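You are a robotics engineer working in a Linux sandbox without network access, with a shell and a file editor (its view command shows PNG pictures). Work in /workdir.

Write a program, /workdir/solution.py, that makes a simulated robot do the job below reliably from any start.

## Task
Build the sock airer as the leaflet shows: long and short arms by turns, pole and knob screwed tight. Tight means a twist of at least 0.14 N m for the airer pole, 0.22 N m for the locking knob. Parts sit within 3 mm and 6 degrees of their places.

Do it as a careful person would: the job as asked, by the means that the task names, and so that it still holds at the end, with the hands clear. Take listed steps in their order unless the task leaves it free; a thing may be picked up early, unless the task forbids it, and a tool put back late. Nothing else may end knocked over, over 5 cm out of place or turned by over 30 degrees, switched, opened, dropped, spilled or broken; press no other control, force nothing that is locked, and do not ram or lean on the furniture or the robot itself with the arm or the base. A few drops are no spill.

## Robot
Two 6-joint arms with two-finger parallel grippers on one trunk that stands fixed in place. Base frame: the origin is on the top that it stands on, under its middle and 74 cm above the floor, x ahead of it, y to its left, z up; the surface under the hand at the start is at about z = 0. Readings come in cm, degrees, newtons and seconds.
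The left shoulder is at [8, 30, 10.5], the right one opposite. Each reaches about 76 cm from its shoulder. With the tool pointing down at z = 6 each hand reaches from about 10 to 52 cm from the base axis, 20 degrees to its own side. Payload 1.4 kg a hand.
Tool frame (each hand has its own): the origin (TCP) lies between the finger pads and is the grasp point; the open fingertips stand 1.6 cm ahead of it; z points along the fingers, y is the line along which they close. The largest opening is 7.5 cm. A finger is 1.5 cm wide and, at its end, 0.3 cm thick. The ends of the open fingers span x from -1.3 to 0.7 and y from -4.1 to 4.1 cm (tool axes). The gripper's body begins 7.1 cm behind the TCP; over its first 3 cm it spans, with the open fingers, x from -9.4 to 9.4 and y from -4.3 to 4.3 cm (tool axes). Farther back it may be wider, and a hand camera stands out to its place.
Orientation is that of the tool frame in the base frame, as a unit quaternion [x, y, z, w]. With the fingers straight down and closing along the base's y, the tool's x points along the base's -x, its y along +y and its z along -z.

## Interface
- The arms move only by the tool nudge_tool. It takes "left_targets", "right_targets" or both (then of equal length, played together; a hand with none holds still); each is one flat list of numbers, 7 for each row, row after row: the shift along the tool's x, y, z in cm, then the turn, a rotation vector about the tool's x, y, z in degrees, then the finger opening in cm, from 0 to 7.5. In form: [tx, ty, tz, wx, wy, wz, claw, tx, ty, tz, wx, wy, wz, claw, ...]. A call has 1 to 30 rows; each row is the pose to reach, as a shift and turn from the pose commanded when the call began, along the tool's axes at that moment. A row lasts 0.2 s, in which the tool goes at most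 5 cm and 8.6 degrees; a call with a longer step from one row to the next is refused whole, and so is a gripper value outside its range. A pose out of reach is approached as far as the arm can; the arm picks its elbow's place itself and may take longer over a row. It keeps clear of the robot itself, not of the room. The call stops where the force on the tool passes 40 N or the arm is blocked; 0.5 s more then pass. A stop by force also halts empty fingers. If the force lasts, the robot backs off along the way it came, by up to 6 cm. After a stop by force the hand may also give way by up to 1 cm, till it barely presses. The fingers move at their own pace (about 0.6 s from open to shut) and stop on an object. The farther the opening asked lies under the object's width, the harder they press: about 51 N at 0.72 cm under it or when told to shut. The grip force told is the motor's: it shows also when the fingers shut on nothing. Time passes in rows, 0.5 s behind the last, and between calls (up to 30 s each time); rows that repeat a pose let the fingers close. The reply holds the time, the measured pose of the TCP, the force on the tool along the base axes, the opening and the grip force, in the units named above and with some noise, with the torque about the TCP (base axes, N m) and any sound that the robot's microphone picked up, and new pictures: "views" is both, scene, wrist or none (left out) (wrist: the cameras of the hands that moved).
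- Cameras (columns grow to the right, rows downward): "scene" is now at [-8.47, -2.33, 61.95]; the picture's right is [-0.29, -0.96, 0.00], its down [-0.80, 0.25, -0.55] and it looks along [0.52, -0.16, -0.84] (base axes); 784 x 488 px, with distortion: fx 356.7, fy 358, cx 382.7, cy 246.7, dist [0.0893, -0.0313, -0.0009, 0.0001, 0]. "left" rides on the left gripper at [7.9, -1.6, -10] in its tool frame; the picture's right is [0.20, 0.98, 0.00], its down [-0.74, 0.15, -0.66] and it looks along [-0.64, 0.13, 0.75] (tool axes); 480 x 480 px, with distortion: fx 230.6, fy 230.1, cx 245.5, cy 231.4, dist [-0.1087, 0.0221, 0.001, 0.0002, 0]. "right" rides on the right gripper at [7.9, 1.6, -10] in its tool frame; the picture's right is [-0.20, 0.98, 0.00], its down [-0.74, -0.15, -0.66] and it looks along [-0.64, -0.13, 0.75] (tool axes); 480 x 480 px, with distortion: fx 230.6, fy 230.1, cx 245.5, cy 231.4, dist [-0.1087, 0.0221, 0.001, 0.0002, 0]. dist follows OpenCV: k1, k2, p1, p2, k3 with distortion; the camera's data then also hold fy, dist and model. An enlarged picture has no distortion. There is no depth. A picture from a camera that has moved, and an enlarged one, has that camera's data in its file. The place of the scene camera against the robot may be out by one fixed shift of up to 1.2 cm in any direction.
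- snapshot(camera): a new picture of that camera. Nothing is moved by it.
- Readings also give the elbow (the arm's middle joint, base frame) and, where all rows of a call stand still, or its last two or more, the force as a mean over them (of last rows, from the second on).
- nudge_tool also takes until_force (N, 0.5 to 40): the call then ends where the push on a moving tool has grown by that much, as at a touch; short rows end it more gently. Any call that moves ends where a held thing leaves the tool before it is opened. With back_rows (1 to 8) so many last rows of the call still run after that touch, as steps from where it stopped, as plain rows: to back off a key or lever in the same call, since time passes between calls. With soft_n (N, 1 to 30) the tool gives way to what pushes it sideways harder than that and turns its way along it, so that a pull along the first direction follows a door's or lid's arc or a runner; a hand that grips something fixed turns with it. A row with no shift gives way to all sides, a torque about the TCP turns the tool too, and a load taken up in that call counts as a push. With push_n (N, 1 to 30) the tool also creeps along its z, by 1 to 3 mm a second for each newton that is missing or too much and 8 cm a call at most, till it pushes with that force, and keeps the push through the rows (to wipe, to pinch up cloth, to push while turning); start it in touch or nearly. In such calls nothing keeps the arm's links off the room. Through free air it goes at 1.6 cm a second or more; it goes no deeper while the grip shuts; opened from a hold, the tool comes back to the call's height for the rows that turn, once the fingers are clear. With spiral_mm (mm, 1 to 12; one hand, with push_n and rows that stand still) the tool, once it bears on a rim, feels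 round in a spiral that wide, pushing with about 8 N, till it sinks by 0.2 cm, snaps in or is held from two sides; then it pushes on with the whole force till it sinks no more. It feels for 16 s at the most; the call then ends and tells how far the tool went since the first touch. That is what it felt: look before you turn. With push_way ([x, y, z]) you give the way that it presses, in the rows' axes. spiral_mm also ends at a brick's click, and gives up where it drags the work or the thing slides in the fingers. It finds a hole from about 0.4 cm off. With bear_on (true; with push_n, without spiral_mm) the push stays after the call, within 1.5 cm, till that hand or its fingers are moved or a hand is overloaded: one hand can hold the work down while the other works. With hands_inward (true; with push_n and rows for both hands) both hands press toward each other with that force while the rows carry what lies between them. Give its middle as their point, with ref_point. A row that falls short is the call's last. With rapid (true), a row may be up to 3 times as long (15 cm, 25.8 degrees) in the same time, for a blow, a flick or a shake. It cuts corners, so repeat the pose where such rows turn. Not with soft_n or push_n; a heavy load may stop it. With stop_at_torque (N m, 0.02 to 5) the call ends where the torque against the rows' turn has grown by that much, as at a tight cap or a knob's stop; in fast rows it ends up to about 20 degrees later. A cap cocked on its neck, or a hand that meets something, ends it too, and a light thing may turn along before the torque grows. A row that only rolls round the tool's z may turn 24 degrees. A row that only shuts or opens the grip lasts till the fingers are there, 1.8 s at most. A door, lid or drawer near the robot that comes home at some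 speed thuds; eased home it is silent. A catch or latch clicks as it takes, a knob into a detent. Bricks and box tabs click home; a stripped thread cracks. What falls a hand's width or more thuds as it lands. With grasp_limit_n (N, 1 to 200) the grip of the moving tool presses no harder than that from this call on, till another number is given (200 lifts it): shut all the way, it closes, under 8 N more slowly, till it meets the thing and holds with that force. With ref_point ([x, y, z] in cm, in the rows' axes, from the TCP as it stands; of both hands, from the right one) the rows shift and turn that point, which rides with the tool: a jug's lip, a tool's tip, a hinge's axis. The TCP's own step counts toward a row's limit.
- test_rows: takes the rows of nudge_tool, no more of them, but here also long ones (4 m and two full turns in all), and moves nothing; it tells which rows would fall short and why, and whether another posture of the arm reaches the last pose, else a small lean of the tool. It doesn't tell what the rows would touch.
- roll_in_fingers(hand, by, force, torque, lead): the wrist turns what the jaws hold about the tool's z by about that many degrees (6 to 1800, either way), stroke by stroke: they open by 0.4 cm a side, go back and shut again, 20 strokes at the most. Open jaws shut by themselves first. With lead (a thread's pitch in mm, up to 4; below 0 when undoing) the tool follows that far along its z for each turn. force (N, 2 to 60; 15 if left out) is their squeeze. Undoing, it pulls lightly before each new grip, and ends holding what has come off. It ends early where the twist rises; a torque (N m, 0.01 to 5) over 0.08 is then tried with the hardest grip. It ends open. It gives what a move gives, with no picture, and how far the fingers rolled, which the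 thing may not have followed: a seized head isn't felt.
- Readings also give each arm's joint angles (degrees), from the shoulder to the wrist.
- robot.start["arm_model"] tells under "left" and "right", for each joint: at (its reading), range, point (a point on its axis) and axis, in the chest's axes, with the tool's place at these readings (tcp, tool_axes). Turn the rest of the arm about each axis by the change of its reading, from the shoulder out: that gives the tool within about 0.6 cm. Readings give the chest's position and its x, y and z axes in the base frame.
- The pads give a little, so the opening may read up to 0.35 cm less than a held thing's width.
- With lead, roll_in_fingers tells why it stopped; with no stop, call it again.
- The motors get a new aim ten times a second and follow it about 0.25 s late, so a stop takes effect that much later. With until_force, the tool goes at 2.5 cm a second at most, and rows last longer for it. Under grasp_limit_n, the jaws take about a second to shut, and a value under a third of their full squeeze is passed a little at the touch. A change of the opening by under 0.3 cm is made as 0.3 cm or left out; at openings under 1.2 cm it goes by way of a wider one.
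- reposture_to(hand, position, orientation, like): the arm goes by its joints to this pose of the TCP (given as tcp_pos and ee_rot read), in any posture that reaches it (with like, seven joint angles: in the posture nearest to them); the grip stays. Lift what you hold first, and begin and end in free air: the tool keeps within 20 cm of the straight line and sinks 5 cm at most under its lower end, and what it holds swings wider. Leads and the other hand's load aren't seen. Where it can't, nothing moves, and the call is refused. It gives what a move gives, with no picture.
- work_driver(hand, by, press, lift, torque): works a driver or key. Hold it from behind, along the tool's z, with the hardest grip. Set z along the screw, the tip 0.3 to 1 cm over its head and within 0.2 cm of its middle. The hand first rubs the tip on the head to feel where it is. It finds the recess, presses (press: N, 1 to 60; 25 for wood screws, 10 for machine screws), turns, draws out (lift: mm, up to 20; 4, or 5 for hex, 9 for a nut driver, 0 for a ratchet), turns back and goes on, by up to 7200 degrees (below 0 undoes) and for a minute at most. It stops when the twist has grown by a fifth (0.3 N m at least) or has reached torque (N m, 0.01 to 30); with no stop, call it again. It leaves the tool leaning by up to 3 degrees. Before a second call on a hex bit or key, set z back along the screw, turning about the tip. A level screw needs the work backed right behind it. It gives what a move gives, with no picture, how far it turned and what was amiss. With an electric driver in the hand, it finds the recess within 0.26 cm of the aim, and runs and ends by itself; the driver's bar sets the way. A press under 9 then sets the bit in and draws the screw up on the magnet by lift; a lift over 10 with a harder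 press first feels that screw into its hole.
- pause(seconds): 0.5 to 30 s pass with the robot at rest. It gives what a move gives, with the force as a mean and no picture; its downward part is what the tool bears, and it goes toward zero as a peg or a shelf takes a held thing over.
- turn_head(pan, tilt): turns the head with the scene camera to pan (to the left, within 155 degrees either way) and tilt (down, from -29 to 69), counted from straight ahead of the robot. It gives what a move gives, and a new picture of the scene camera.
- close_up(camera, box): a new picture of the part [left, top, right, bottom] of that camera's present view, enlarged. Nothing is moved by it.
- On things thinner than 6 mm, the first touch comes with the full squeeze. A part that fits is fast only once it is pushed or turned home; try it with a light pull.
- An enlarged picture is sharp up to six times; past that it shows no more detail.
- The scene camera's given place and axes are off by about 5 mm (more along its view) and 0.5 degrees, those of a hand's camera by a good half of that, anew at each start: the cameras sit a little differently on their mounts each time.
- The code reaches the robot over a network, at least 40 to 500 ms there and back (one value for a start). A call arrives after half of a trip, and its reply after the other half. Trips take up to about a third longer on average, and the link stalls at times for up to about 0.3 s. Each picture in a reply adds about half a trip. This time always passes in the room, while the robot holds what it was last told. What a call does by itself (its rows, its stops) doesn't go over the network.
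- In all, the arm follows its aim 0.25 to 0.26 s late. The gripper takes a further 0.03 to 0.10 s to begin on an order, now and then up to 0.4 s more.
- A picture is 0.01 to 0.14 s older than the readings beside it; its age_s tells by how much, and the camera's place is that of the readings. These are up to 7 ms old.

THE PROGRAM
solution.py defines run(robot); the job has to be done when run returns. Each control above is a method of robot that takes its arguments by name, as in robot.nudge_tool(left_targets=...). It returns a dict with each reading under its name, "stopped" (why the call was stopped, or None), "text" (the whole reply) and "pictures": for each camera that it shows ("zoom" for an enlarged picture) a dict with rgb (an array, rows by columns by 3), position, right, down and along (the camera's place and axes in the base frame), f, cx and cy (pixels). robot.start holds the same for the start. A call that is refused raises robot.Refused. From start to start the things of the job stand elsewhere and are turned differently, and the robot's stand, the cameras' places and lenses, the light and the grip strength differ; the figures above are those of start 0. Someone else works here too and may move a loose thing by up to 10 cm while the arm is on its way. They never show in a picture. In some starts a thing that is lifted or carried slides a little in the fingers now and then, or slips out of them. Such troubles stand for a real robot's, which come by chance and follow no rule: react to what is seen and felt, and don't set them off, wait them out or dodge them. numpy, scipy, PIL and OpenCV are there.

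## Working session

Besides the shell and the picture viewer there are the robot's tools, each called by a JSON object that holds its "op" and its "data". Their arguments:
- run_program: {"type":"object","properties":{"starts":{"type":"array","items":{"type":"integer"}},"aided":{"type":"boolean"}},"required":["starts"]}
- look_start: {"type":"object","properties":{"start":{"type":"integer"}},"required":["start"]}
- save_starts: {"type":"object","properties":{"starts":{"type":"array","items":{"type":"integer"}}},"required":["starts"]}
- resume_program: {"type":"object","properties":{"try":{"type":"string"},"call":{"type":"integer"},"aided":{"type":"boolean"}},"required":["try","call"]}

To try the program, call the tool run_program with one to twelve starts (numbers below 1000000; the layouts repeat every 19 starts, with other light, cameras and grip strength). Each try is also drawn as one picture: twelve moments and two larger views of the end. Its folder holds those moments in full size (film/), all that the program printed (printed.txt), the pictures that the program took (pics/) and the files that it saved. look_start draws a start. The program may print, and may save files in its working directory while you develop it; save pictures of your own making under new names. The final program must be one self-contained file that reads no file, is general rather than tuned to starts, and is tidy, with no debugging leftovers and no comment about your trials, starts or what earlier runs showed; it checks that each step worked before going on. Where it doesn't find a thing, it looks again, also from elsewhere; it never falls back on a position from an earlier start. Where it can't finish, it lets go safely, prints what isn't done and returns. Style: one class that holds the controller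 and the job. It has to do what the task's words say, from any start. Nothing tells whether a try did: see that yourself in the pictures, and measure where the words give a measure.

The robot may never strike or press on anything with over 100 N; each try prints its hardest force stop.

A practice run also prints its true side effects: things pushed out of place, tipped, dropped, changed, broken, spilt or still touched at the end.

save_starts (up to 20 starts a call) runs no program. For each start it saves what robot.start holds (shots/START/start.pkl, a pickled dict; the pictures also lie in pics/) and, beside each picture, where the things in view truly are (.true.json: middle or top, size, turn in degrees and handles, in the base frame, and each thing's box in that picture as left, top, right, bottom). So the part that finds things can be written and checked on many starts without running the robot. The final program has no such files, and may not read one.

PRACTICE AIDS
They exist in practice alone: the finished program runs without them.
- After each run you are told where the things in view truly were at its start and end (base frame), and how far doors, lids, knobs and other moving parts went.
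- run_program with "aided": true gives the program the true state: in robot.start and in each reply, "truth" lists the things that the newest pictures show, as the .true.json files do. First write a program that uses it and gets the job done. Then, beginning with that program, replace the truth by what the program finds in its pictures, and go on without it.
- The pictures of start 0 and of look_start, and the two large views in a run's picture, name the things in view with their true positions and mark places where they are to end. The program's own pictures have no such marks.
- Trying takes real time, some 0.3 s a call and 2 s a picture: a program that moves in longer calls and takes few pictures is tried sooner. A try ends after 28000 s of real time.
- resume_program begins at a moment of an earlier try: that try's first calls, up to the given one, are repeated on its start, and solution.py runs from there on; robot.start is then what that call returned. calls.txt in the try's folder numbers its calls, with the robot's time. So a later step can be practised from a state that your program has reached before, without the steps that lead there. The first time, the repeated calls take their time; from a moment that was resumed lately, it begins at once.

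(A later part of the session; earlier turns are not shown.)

View /workdir/pics/m.png

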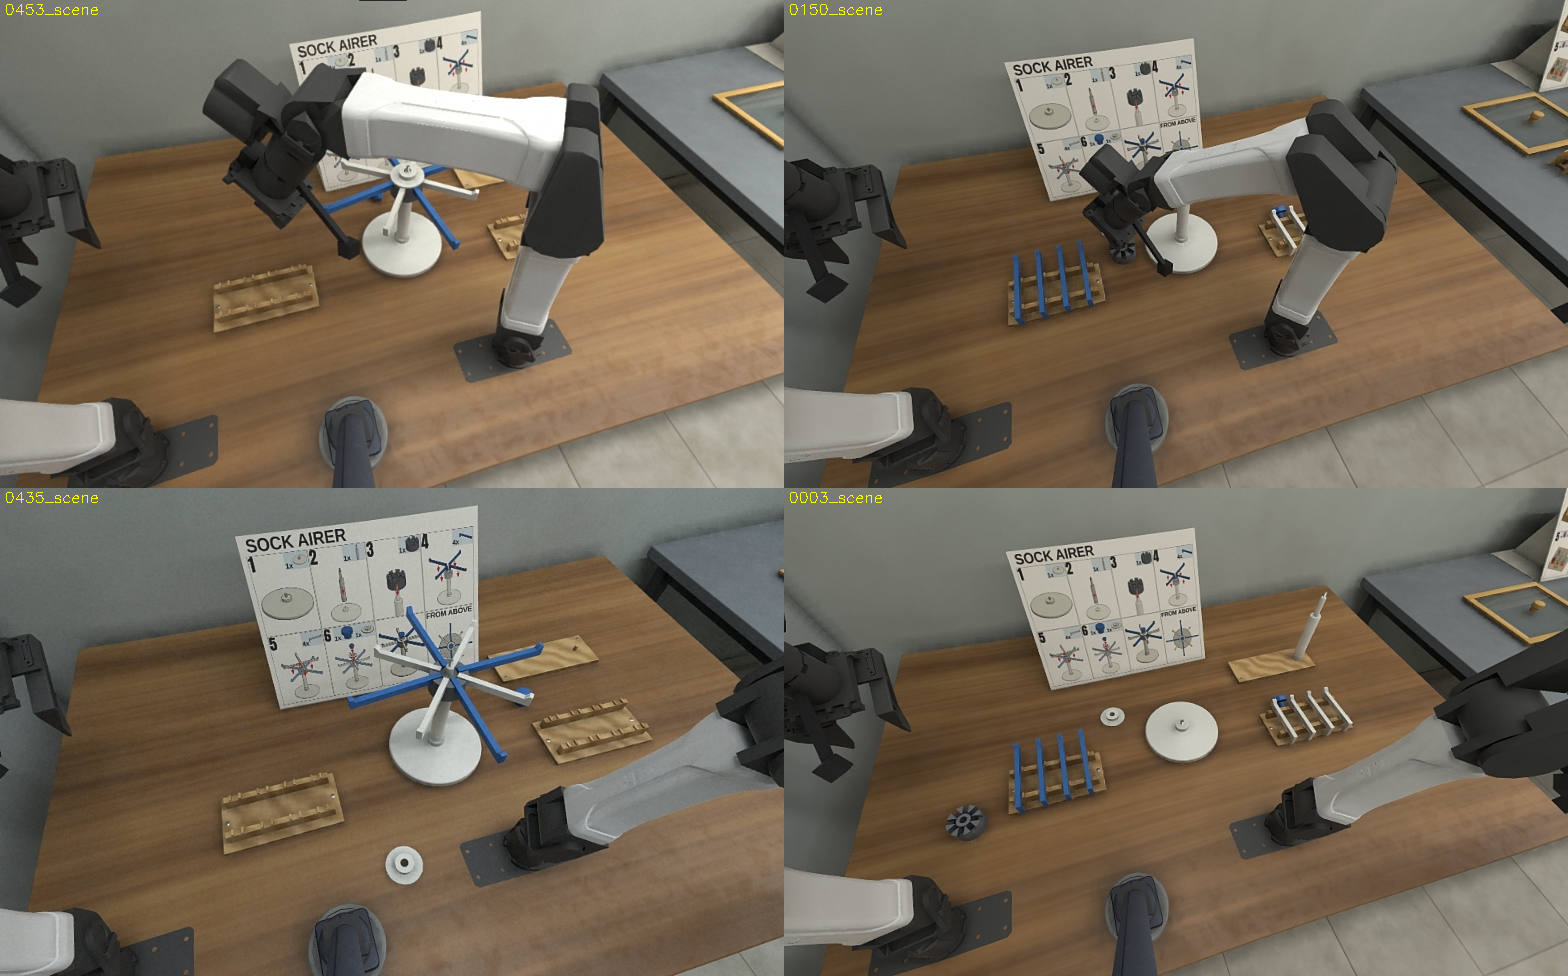

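```bash
cd /workdir; wc dev/*.py
```

```text
  1316   7678  65845 dev/airer.py
     9     25   1070 dev/c2.py
    55    160   3032 dev/calib.py
    83    280   5512 dev/calib2.py
    61    275   3940 dev/dbg.py
    23     71   1323 dev/ex.py
    19     55   1067 dev/fing.py
    28     74   1838 dev/fing2.py
   135    361   8697 dev/geo.py
    22     59   1340 dev/kerr.py
    41    105   1715 dev/kin.py
    27     89   2121 dev/kreg.py
   474   2835  21217 dev/p1_geometry.py
   372   2034  15623 dev/p1_old.py
   384   2325  20920 dev/p2_core.py
   330   1933  17403 dev/p2_old.py
   458   2518  23708 dev/p3_job.py
    17     43    686 dev/reach.py
    52    184   2303 dev/rec.py
    33     96   2133 dev/s007.py
    71    199   4045 dev/s010.py
  4010  21399 205538 total
```

```bash
cd /workdir; cat dev/p1_geometry.py
```

```text
"""Builds the sock airer: pole, hub, four long arms, four short arms, cover and knob.

The parts are found by fitting models of their edges to enlarged pictures. One Kalman filter
holds the poses of all parts and the errors of the arms and cameras, so every look also
calibrates the robot. Lengths are in cm; angles are in degrees unless they are rotation vectors.
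"""
from copy import copy
from itertools import compress
from types import SimpleNamespace

import cv2
import numpy as np
from numpy.linalg import inv, norm
from scipy.spatial import ConvexHull, cKDTree
from scipy.spatial.distance import cdist
from scipy.spatial.transform import Rotation

HANDS = ("left", "right")
JOINTS = [0, 1, 3, 4, 5, 6]
UP = np.array([0.0, 0.0, 1.0])
OPEN = 7.5
CORE = 48

# The bench (x and y) within its walls, and spheres (x, y, z, radius) round the head's post.
BENCH = np.array([[0.0, -80.0], [70.0, 46.0]])
POST = np.vstack([[0, 0, 0, 5.5], np.linspace([0, 0, 4, 3.5], [-16, 0, 56, 3.5], 12), [-12, 0, 62, 9]])

# Heights on the parts, from each part's underside.
FOOT_BOSS, FOOT_TOP = 3.4, 4.56
POLE_SHOULDER, POLE_NECK, POLE_TOP = 13.0, 17.64, 18.84
HUB_SILL, HUB_TOP = 2.15, 3.14
COVER_FLANGE, COVER_TOP = 0.31, 1.22
KNOB_TOP = 3.1
# An arm's origin is the top of its root end; x runs along it.
ARM_BAR, ARM_TAB, ARM_WIDTH = 1.185, 3.08, 0.862
ARM_LENGTH = {"long": 14.185, "short": 10.75}
ARM_ROOT = 1.26
RACK_TOP = 4.2


def handling(point, depth, width, gape, tilts, base, seat, rim, clear, aside, tip=(0, 0, 0)):
    """The pads take a part round point, depth ahead of the TCP, opened to gape and at one of the tilts.
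    It sits on its base at the height seat. Its tip meets the rim of its place this far over the seat,
    and is brought there at the height clear, the hand turned by aside from its line of reach."""
    return SimpleNamespace(**locals())


ARM = handling((4.4, 0, -0.6), 0.6, 0.88, 2.6, (30, 35), "hub", HUB_SILL + ARM_BAR, 2.885, 4.5, 32,
               tip=(0.39, 0, -ARM_TAB))
HANDLING = {
    "pole": handling((0, 0, 12.0), 0.0, 2.5, 6.5, (35,), "foot", FOOT_BOSS, 1.16, 3.5, 50),
    "hub": handling((0, 0, 1.7), 0.7, 5.75, OPEN, (35, 30, 40), "pole", POLE_SHOULDER, 4.64, 7.0, -13),
    "long": ARM,
    "short": ARM,
    "cover": handling((0, 0, 1.0), 1.3, 3.0, 5.5, (35, 30, 40), "pole", 16.45, 1.19, 3.6, -13),
    "knob": handling((0, 0, 2.25), 0.9, 3.35, 6.0, (40, 36), "pole", 17.68, 1.16, 2.4, 40),
}
# Pitch in cm, and the twist in N m that counts as tight.
THREADS = {"pole": (0.125, 0.14), "knob": (0.1, 0.22)}
ARMS = [f"{kind} {k}" for kind in ("long", "short") for k in range(1, 5)]
ORDER = ["pole", "hub", *ARMS, "cover", "knob"]


# ---------------------------------------------------------------- poses

def unit(v):
    return v / norm(v, axis=-1, keepdims=True)


def rot(vector):
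    return cv2.Rodrigues(np.asarray(vector, float))[0]


def pose(rotation=None, position=(0, 0, 0)):
    m = np.eye(4)
    if rotation is not None:
        m[:3, :3] = rotation
    m[:3, 3] = position
    return m


def shift(x=0.0, y=0.0, z=0.0):
    return pose(None, (x, y, z))


def turn(axis, degrees):
    return pose(rot(np.eye(3)["xyz".index(axis)] * np.radians(degrees)))


def from_step(step):
    """Pose from a rotation vector and a shift."""
    return pose(rot(step[:3]), step[3:])


def to_step(m):
    return np.r_[Rotation.from_matrix(m[:3, :3]).as_rotvec(), m[:3, 3]]


def apply(m, points):
    return np.asarray(points, float) @ m[:3, :3].T + m[:3, 3]


def adjoint(m):
    r = m[:3, :3]
    return np.block([[r, 0 * r], [np.cross(m[:3, 3], r.T).T, r]])


def heading(m):
    return np.degrees(np.arctan2(m[1, 0], m[0, 0]))


def lean(m):
    return np.degrees(np.arccos(np.clip(m[2, 2], -1, 1)))


def wrap(angle, period=360.0):
    return (angle + period / 2) % period - period / 2


def upright(position, yaw=0.0):
    return shift(*position) @ turn("z", yaw)


def tool_pose(position, yaw, tilt):
    """Fingers down, swung forward by tilt toward the heading yaw, closing across it."""
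    return upright(position, yaw) @ turn("y", 180 - tilt)


def tool_yaw(m):
    return np.degrees(np.arctan2(-m[0, 1], m[1, 1]))


def arc(start, axis, degrees, rise=0.0):
    """Poses that take start round the z axis of the frame axis."""
    count = int(abs(degrees) // 6) + 1
    return [axis @ upright((0, 0, rise * t), degrees * t) @ inv(axis) @ start
            for t in np.arange(1, count + 1) / count]


def between(a, b, t):
    spin = to_step(inv(a) @ b)[:3]
    return pose(a[:3, :3] @ rot(spin * t), a[:3, 3] + t * (b[:3, 3] - a[:3, 3]))


# ---------------------------------------------------------------- models of the parts
# A shape has edge samples (point, tangent, normals of both faces) and convex solids (planes).

def hull(points):
    return np.unique(np.round(ConvexHull(points).equations, 6), axis=0)


def box(x, y, z):
    return hull([[a, b, c] for a in x for b in y for c in z])


def circle(count):
    a = np.arange(count) * 2 * np.pi / count
    return np.c_[np.cos(a), np.sin(a)]


def loft(outline, profile):
    """A solid made by scaling an outline along a profile of (scale, z)."""
    v = np.array([[[s * x, s * y, z] for x, y in outline] for s, z in profile])
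    after = np.roll(v, -1, 1)
    side = unit(np.cross(after[:-1] - v[:-1], v[1:] - v[:-1]))
    cap = np.zeros_like(v[:1]) + UP
    faces = np.concatenate([-cap, side, cap])
    lines = np.vstack([np.dstack([v, after, faces[:-1], faces[1:]]).reshape(-1, 12),
                       np.dstack([v[:-1], v[1:], side, np.roll(side, 1, 1)]).reshape(-1, 12)])
    counts = np.maximum(1, np.round(norm(lines[:, 3:6] - lines[:, :3], axis=1) / 0.14).astype(int))
    t = np.concatenate([(np.arange(n) + 0.5) / n for n in counts])[:, None]
    lines = np.repeat(lines, counts, 0)
    run = lines[:, 3:6] - lines[:, :3]
    edges = np.hstack([lines[:, :3] + t * run, unit(run), lines[:, 6:]])
    return edges, hull(v[:, ::1 + len(outline) // 24].reshape(-1, 3))


def lathe(*profile):
    return loft(circle(64), profile)


def rounded(radius, z, fillet):
    return [(radius - fillet * (1 - np.cos(a)), z - fillet * (1 - np.sin(a)))
            for a in np.radians([0, 25, 50, 75])]


def part_of(piece, low=-np.inf, high=np.inf):
    edges, solid = piece
    return edges[(edges[:, 2] > low + 1e-6) & (edges[:, 2] < high - 1e-6)], solid


def bore(radius, z):
    edges = part_of(lathe((radius, z - 0.1), (radius, z)), low=z - 0.01)[0]
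    edges[:, 6:9] *= -1
    return edges, None


def make_shape(pieces, colour, fillet=0.0, period=0):
    """period is the turn about z after which the part looks the same (0: round, 360: never).
    cloud holds points near the surface; sketch has CORE points inside and then the outermost ones."""
    edges = np.vstack([e for e, _ in pieces])
    solids = [s for _, s in pieces if s is not None]
    low, high = edges[:, :3].min(0), edges[:, :3].max(0)
    grid = np.stack(np.meshgrid(*map(np.linspace, low + 0.1, high - 0.1, (2 + (high - low) / 0.45).astype(int))), -1)
    rng = np.random.default_rng(0)
    grid = rng.permutation(grid.reshape(-1, 3))
    outermost = edges[np.unique((edges[:, :3] / (high - low) @ rng.normal(size=(3, 70))).argmax(0)), :3]
    depth = np.min([(grid @ planes[:, :3].T + planes[:, 3]).max(1) for planes in solids], 0)
    return SimpleNamespace(edges=edges, solids=solids, colour=colour, fillet=fillet, period=period,
                           cloud=grid[np.abs(depth + 0.15) < 0.3],
                           sketch=np.vstack([grid[depth <= np.percentile(depth[depth < 0], 70)][:CORE], outermost]),
                           middle=(low + high) / 2, radius=norm(edges[:, :3] - (low + high) / 2, axis=1).max())


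def prism(outline, width):
    """An outline in x and z, drawn out along y."""
    edges, planes = loft(outline, [(1, -width / 2), (1, width / 2)])
    stand = turn("x", 90)[:3, :3].T
    return (edges.reshape(-1, 4, 3) @ stand).reshape(-1, 12), np.c_[planes[:, :3] @ stand, planes[:, 3]]


def slab(x, z, width):
    return prism([(x[0], z[0]), (x[1], z[0]), (x[1], z[1]), (x[0], z[1])], width)


def hub_shape():
    half, radius, pocket = 0.497, 2.888, 2.083
    rim = np.sqrt(radius ** 2 - half ** 2)
    tooth = np.array([[half / np.tan(np.pi / 8), half], [rim, half], radius * circle(16)[1],
                      turn("z", 45)[:2, :2] @ [rim, -half]])
    sill = np.array([[pocket, -half], [rim, -half], [rim, half], [pocket, half]])
    pieces = [part_of(lathe((1.219, HUB_SILL), (1.219, HUB_TOP)), low=HUB_SILL), bore(0.629, HUB_TOP)]
    outline = []
    for k in range(8):
        spin = turn("z", 45 * k)[:2, :2].T
        outline += list(tooth[1:] @ spin)
        pieces.append(part_of(loft(tooth @ spin, [(1, HUB_SILL), (1, HUB_TOP)]), low=HUB_SILL))
        pieces.append((part_of(loft(sill @ spin, [(1, 2), (1, HUB_SILL)]), low=HUB_SILL - 0.01)[0], None))
    pieces.append(part_of(loft(outline, [(1, 0), (1, HUB_SILL)]), high=HUB_SILL))
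    return make_shape(pieces, "dark", fillet=0.016, period=45)


def arm_shape(length, colour):
    tab = [(0, 0), (0, 0.15 - ARM_TAB), (0.15, -ARM_TAB), (0.637, -ARM_TAB), (0.787, 0.15 - ARM_TAB)]
    lip = [(length, 0.68), (length - 0.475, 0.68), (length - 0.99, 0)]
    bar = [(0, 0), (0, -ARM_BAR), (length, -ARM_BAR), (length, 0)]
    edges = prism(tab + [(0.787, -ARM_BAR), bar[2]] + lip, ARM_WIDTH)[0]
    solids = [(edges[:0], prism(outline, ARM_WIDTH)[1]) for outline in (tab + [(0.787, 0)], bar, [bar[3]] + lip)]
    return make_shape([(edges, None), *solids], colour, fillet=0.036, period=360)


def make_shapes():
    lobes = circle(48) * (1 - 0.0325 * (1 - np.cos(np.arange(48) * np.pi / 3)))[:, None]
    return {
        "foot": make_shape([
            lathe((8.217, 0), (8.497, 0.28), *rounded(8.497, 1.325, 0.3), (1.59, 2.36)),
            lathe((1.59, 2.36), *rounded(1.59, FOOT_BOSS, 0.15)),
            lathe((0.392, FOOT_BOSS), (0.392, FOOT_TOP - 0.127), (0.265, FOOT_TOP))], "white"),
        "pole": make_shape([
            lathe((1.254, 0), *rounded(1.254, POLE_SHOULDER, 0.11)),
            lathe((0.6, POLE_SHOULDER), (0.6, POLE_NECK - 0.12), (0.48, POLE_NECK)),
            lathe((0.278, POLE_NECK), (0.278, POLE_TOP - 0.1), (0.18, POLE_TOP))], "white"),
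        "cover": make_shape([
            lathe((2.888, 0), (2.888, COVER_FLANGE)),
            lathe((1.494, COVER_FLANGE), (1.494, COVER_TOP)), bore(0.629, COVER_TOP)], "white", fillet=0.018),
        "knob": make_shape([
            lathe((1.088, 0), (1.088, 1.564)),
            loft(lobes, [(1.762, 1.564), *rounded(1.762, 2.815, 0.273), (0.8, 3.055), (0.1, KNOB_TOP)])],
            "blue", period=45),
        "hub": hub_shape(),
        "long": arm_shape(ARM_LENGTH["long"], "blue"),
        "short": arm_shape(ARM_LENGTH["short"], "white"),
        "rack": make_shape([slab((0.7, 10.4), (0, 1), 19.2), slab((2.3, 3.0), (1, 3.1), 17.2),
                            slab((8.8, 9.5), (1, 3.1), 17.2)], "wood", period=360),
        "leaflet": make_shape([prism([(0, 0.3), (0.5, 0), (15.6, 26.2), (15.1, 26.5)], 42),
                               (np.zeros((0, 12)), slab((0.5, 19.3), (0, 0.3), 42)[1])], "paper", period=360),
    }


def gripper_solids(opening):
    """The fingers and the gripper's body in the tool frame, a little oversize."""
    finger = np.array([[0.9, -0.05, 1.8], [-1.0, -0.05, 1.8], [0.9, 0.35, 1.8], [-1.0, 0.35, 1.8],
                       [0.5, 2.7, -4.6], [0.9, -0.05, -6.6], [0.9, 2.7, -6.6], [-6.5, -0.05, -6.6],
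                       [-4.5, 2.7, -6.6]]) + [0, opening / 2, 0]
    return [hull(finger), hull(finger * [1, -1, 1]), box((-9, 0.9), (-5, 5), (-16, -5.9))]


def gripper_spheres(opening, camera):
    """Spheres round the fingers (the first 20), the gripper's body and its camera, in the tool frame."""
    finger = np.array([[0.4, 0.15, 1.3, 0.3], [-0.5, 0.15, 1.3, 0.3], [0.2, 0.3, 0.2, 0.5], [-1.0, 0.3, 0.1, 0.5],
                       [0, 0.6, -1.3, 0.8], [-1.7, 0.6, -1.4, 0.8], [-0.4, 1.0, -3.2, 1.2], [-2.7, 1.0, -3.4, 1.2],
                       [-0.7, 1.2, -5.2, 1.5], [-3.8, 1.2, -5.4, 1.5]]) + [0, opening / 2, 0, 0]
    body = [[x, y, -8.3, 2.0] for x in (-7.3, -4.3, -1.0) for y in (-3.2, 0, 3.2)]
    stalk = np.linspace([*camera + [0.3, 0, -0.5], 1.9], [1.0, 0, -12.5, 1.3], 4)
    return np.vstack([finger, finger * [1, -1, 1, 1], body, stalk, [-4.4, 0, -12.3, 3.2], [-4.4, 0, -16.6, 3.3]])


# ---------------------------------------------------------------- pictures

def camera_pose(picture):
    axes = np.c_[picture["right"], picture["down"], picture["along"]]
    return pose(Rotation.from_matrix(axes).as_matrix(), picture["position"])


def project(picture, points):
    """Pixels of points given in the camera's frame."""
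    depth = np.maximum(points[..., 2], 0.1)
    x, y = points[..., 0] / depth, points[..., 1] / depth
    if "dist" in picture:
        k1, k2, p1, p2, _ = picture["dist"]
        r2 = np.minimum(x * x + y * y, 3)
        gain = 1 + k1 * r2 + k2 * r2 * r2
        x, y = (x * gain + 2 * p1 * x * y + p2 * (r2 + 2 * x * x),
                y * gain + p1 * (r2 + 2 * y * y) + 2 * p2 * x * y)
    return np.stack([picture["f"] * x + picture["cx"], picture.get("fy", picture["f"]) * y + picture["cy"]], -1)


def hidden(planes, eye, points):
    """Which lines of sight pass through a convex solid."""
    rays = points - eye
    slope = rays @ planes[:, :3].T
    cross = -(planes[:, :3] @ eye + planes[:, 3]) / np.where(np.abs(slope) < 1e-9, 1e-9, slope)
    enter = np.where(slope <= -1e-9, cross, 0).max(1, initial=0)
    leave = np.where(slope > -1e-9, cross, 1).min(1, initial=1)
    return (leave - enter) * norm(rays, axis=1) > 0.12


def contour(shape, seen_from, picture, screens=()):
    """Points and tangents of the edges that show. seen_from: the part in the camera's frame;
    screens: (solids, their frame in the camera's) of whatever may be in front."""
    eye = inv(seen_from)[:3, 3]
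    e = shape.edges
    sight = eye - e[:, :3]
    front, back = (sight * e[:, 6:9]).sum(1) > 0, (sight * e[:, 9:]).sum(1) > 0
    sharp = (e[:, 6:9] * e[:, 9:]).sum(1) < 0.75
    keep = np.flatnonzero((front != back) | (sharp & front))
    local = apply(seen_from, e[keep, :3])
    pixels = project(picture, local)
    inside = (local[:, 2] > 1) & (pixels > 4).all(1) & (pixels < np.array(picture["rgb"].shape[1::-1]) - 5).all(1)
    keep, pixels = keep[inside], pixels[inside]
    for solids, frame in [(shape.solids, seen_from), *screens]:
        back_to = inv(frame)
        points = apply(back_to @ seen_from, e[keep, :3])
        for planes in solids:
            shown = ~hidden(planes, back_to[:3, 3], points)
            keep, pixels, points = keep[shown], pixels[shown], points[shown]
    keep = keep[np.unique(np.round(pixels / 3) @ [1, 4096], return_index=True)[1]]
    e, sight = e[keep], sight[keep]
    bisector = e[:, 6:9] + e[:, 9:]
    graze = unit(np.cross(e[:, 3:6], sight))
    graze *= np.sign((graze * bisector).sum(1, keepdims=True))
    outward = np.where((front != back)[keep, None], graze, unit(bisector))
    inset = outward - 2 * bisector / np.maximum((bisector ** 2).sum(1, keepdims=True), 2)
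    return e[:, :3] + shape.fillet * sharp[keep, None] * inset, e[:, 3:6]


def outline_pixels(points, tangents, seen_from, picture):
    """Pixels of edge points, their normals, and how they move along those with the part's pose."""
    local = apply(seen_from, points)
    pixels = project(picture, local)
    slopes = np.stack([project(picture, local + 1e-3 * a) - pixels for a in seen_from[:3, :3].T], 2) / 1e-3
    along = unit(np.einsum("nij,nj->ni", slopes, tangents) + 1e-9)
    normals = np.c_[-along[:, 1], along[:, 0]]
    pull = np.einsum("ni,nij->nj", normals, slopes)
    return pixels, normals, np.c_[np.cross(points, pull), pull]


def find_edges(image, pixels, normals, reach):
    """Offset to the likeliest edge along each normal, and whether there is one."""
    steps = np.arange(-reach - 3, reach + 4)
    aside = np.c_[-normals[:, 1], normals[:, 0]][:, None, None] * np.linspace(-3, 3, 5)[:, None]
    grid = pixels[:, None, None] + normals[:, None, None] * steps[:, None, None] + aside
    grid = grid.astype(np.float32).reshape(len(pixels), -1, 2)
    strip = cv2.remap(image, grid[..., 0], grid[..., 1], cv2.INTER_LINEAR, borderMode=cv2.BORDER_REPLICATE)
    strip = strip.reshape(len(pixels), len(steps), 5, 3).mean(2)
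    slope = norm(2 * (strip[:, 3:-1] - strip[:, 1:-3]) + strip[:, 4:] - strip[:, :-4], axis=2) / 8
    middle, steps = slope[:, 1:-1], steps[3:-3]
    peaks = (middle >= slope[:, :-2]) & (middle > slope[:, 2:]) & (middle > 2)
    merit = peaks * np.sqrt(middle) * np.exp(-0.5 * (steps / (0.6 * reach)) ** 2)
    best, rows = merit.argmax(1), np.arange(len(pixels))
    before, top, after = (slope[rows, best + k] for k in range(3))
    fine = np.clip(0.5 * (before - after) / np.minimum(before - 2 * top + after, -1e-6), -0.5, 0.5)
    return steps[best] + fine, merit[rows, best] > 0


def edge_distances(rgb):
    """For each of 12 directions, every pixel's distance to an edge that runs that way."""
    smooth = cv2.GaussianBlur(rgb, (0, 0), 1.2)
    dx, dy = cv2.Sobel(smooth, cv2.CV_16S, 1, 0), cv2.Sobel(smooth, cv2.CV_16S, 0, 1)
    edges = cv2.Canny(dx, dy, 14, 28, L2gradient=True) > 0
    channel = np.hypot(dx, dy).argmax(2)[..., None]
    angle = np.arctan2(np.take_along_axis(dy, channel, 2), np.take_along_axis(dx, channel, 2))[..., 0]
    return np.stack([cv2.distanceTransform(
        np.uint8(~(edges & (np.abs(np.sin(angle - k * np.pi / 12)) < 0.26))), cv2.DIST_L2, 3) for k in range(12)])


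def search_pose(points, tangents, seen_from, spread, picture, distances):
    """Annealed random search for the step (in the part's frame, within the covariance spread)
    that lays the edges onto the picture's. Gives that step and its merit."""
    rng = np.random.default_rng(0)
    chosen = rng.permutation(len(points))[:150]
    points = points[chosen]
    normals = outline_pixels(points, tangents[chosen], seen_from, picture)[1]
    direction = np.round(np.arctan2(normals[:, 1], normals[:, 0]) / (np.pi / 12)).astype(int) % 12
    root = np.linalg.cholesky(spread + 1e-9 * np.eye(6))
    size = np.array(distances.shape[:0:-1])

    def pixels(trials):
        steps = trials @ root.T
        moved = points @ Rotation.from_rotvec(steps[:, :3]).as_matrix().transpose(0, 2, 1) + steps[:, None, 3:]
        return project(picture, apply(seen_from, moved))

    sway = (pixels(0.01 * np.eye(6)) - pixels(np.zeros((1, 6)))).reshape(6, -1) / 0.01
    sway = sway @ sway.T / len(points)
    blur = max(np.sqrt(np.trace(sway)) / 5, 2)
    trials = 1.3 * rng.normal(size=(1500, 6))
    while True:
        at = np.round(pixels(trials)).astype(int)
        clipped = np.clip(at, 0, size - 1)
        gap = distances[direction, clipped[..., 1], clipped[..., 0]]
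        merit = ((at == clipped).all(2) / (1 + (gap / blur) ** 2)).mean(1) - 0.003 * (trials ** 2).sum(1)
        best = trials[np.argsort(-merit)[:60]]
        if blur < 1.6:
            return root @ best[0], merit.max()
        blur *= 0.84
        jitter = np.linalg.cholesky(inv(6 * np.eye(6) + sway / (0.6 * blur) ** 2))
        trials = np.vstack([best, np.repeat(best, 12, 0) + rng.normal(size=(720, 6)) @ jitter.T])


def colour_maps(rgb):
    """How much each pixel looks like wood and like each colour of the things."""
    def ramp(values, low, high):
        return np.clip((values - low) / (high - low), 0, 1)

    smooth = cv2.GaussianBlur(rgb.astype(np.float32), (0, 0), 0.6)
    warmth = (smooth[..., 0] - smooth[..., 2]) / (smooth[..., 0] + smooth[..., 2] + 10)
    brown, light = warmth >= min(0.25, np.percentile(warmth, 90)), smooth.mean(2)
    warmth += 0.4 - np.median(warmth[brown])
    wood, blue = ramp(warmth, 0.18, 0.28), ramp(-warmth, 0.05, 0.2)
    grey, pale = 1 - wood - blue, ramp(light / np.median(light[brown]), 0.8, 1.05)
    return {"wood": wood, "blue": blue, "white": grey * pale, "dark": grey * (1 - pale),
            "paper": grey * ramp(light / np.percentile(light, 98.5), 0.72, 0.85)}


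def sample(image, pixels):
    at = np.round(pixels).astype(int)
    clipped = np.clip(at, 0, np.array(image.shape[::-1]) - 1)
    return image[clipped[..., 1], clipped[..., 0]] * (at == clipped).all(-1)


def likeness(picture, inside, around, sketches):
    """For sketches in the camera's frame: the mean of one map over each and of another round it."""
    pixels = project(picture, sketches)
    ways = circle(12)
    corners = np.take_along_axis(pixels, (pixels @ ways.T).argmax(1)[..., None], 1)
    corners += ways * (1.5 + picture["f"] * 0.4 / sketches[:, :1, 2:])
    sides = np.roll(corners, 1, 1) - corners
    ring = np.mean([sample(around, corners + t * sides) for t in (0.1, 0.3, 0.5, 0.7, 0.9)], 0)
    return sample(inside, pixels[:, :CORE]).mean(1) + np.average(ring, 1, norm(sides, axis=2))


def kind_of(name):
    return name.split()[0]


def sigmas(tilt, yaw, across, height):
    """Standard deviations of a pose, as a step."""
    return np.r_[np.radians([tilt, tilt, yaw]), across, across, height]


class Setback(Exception):
    """A step did not work out."""
```

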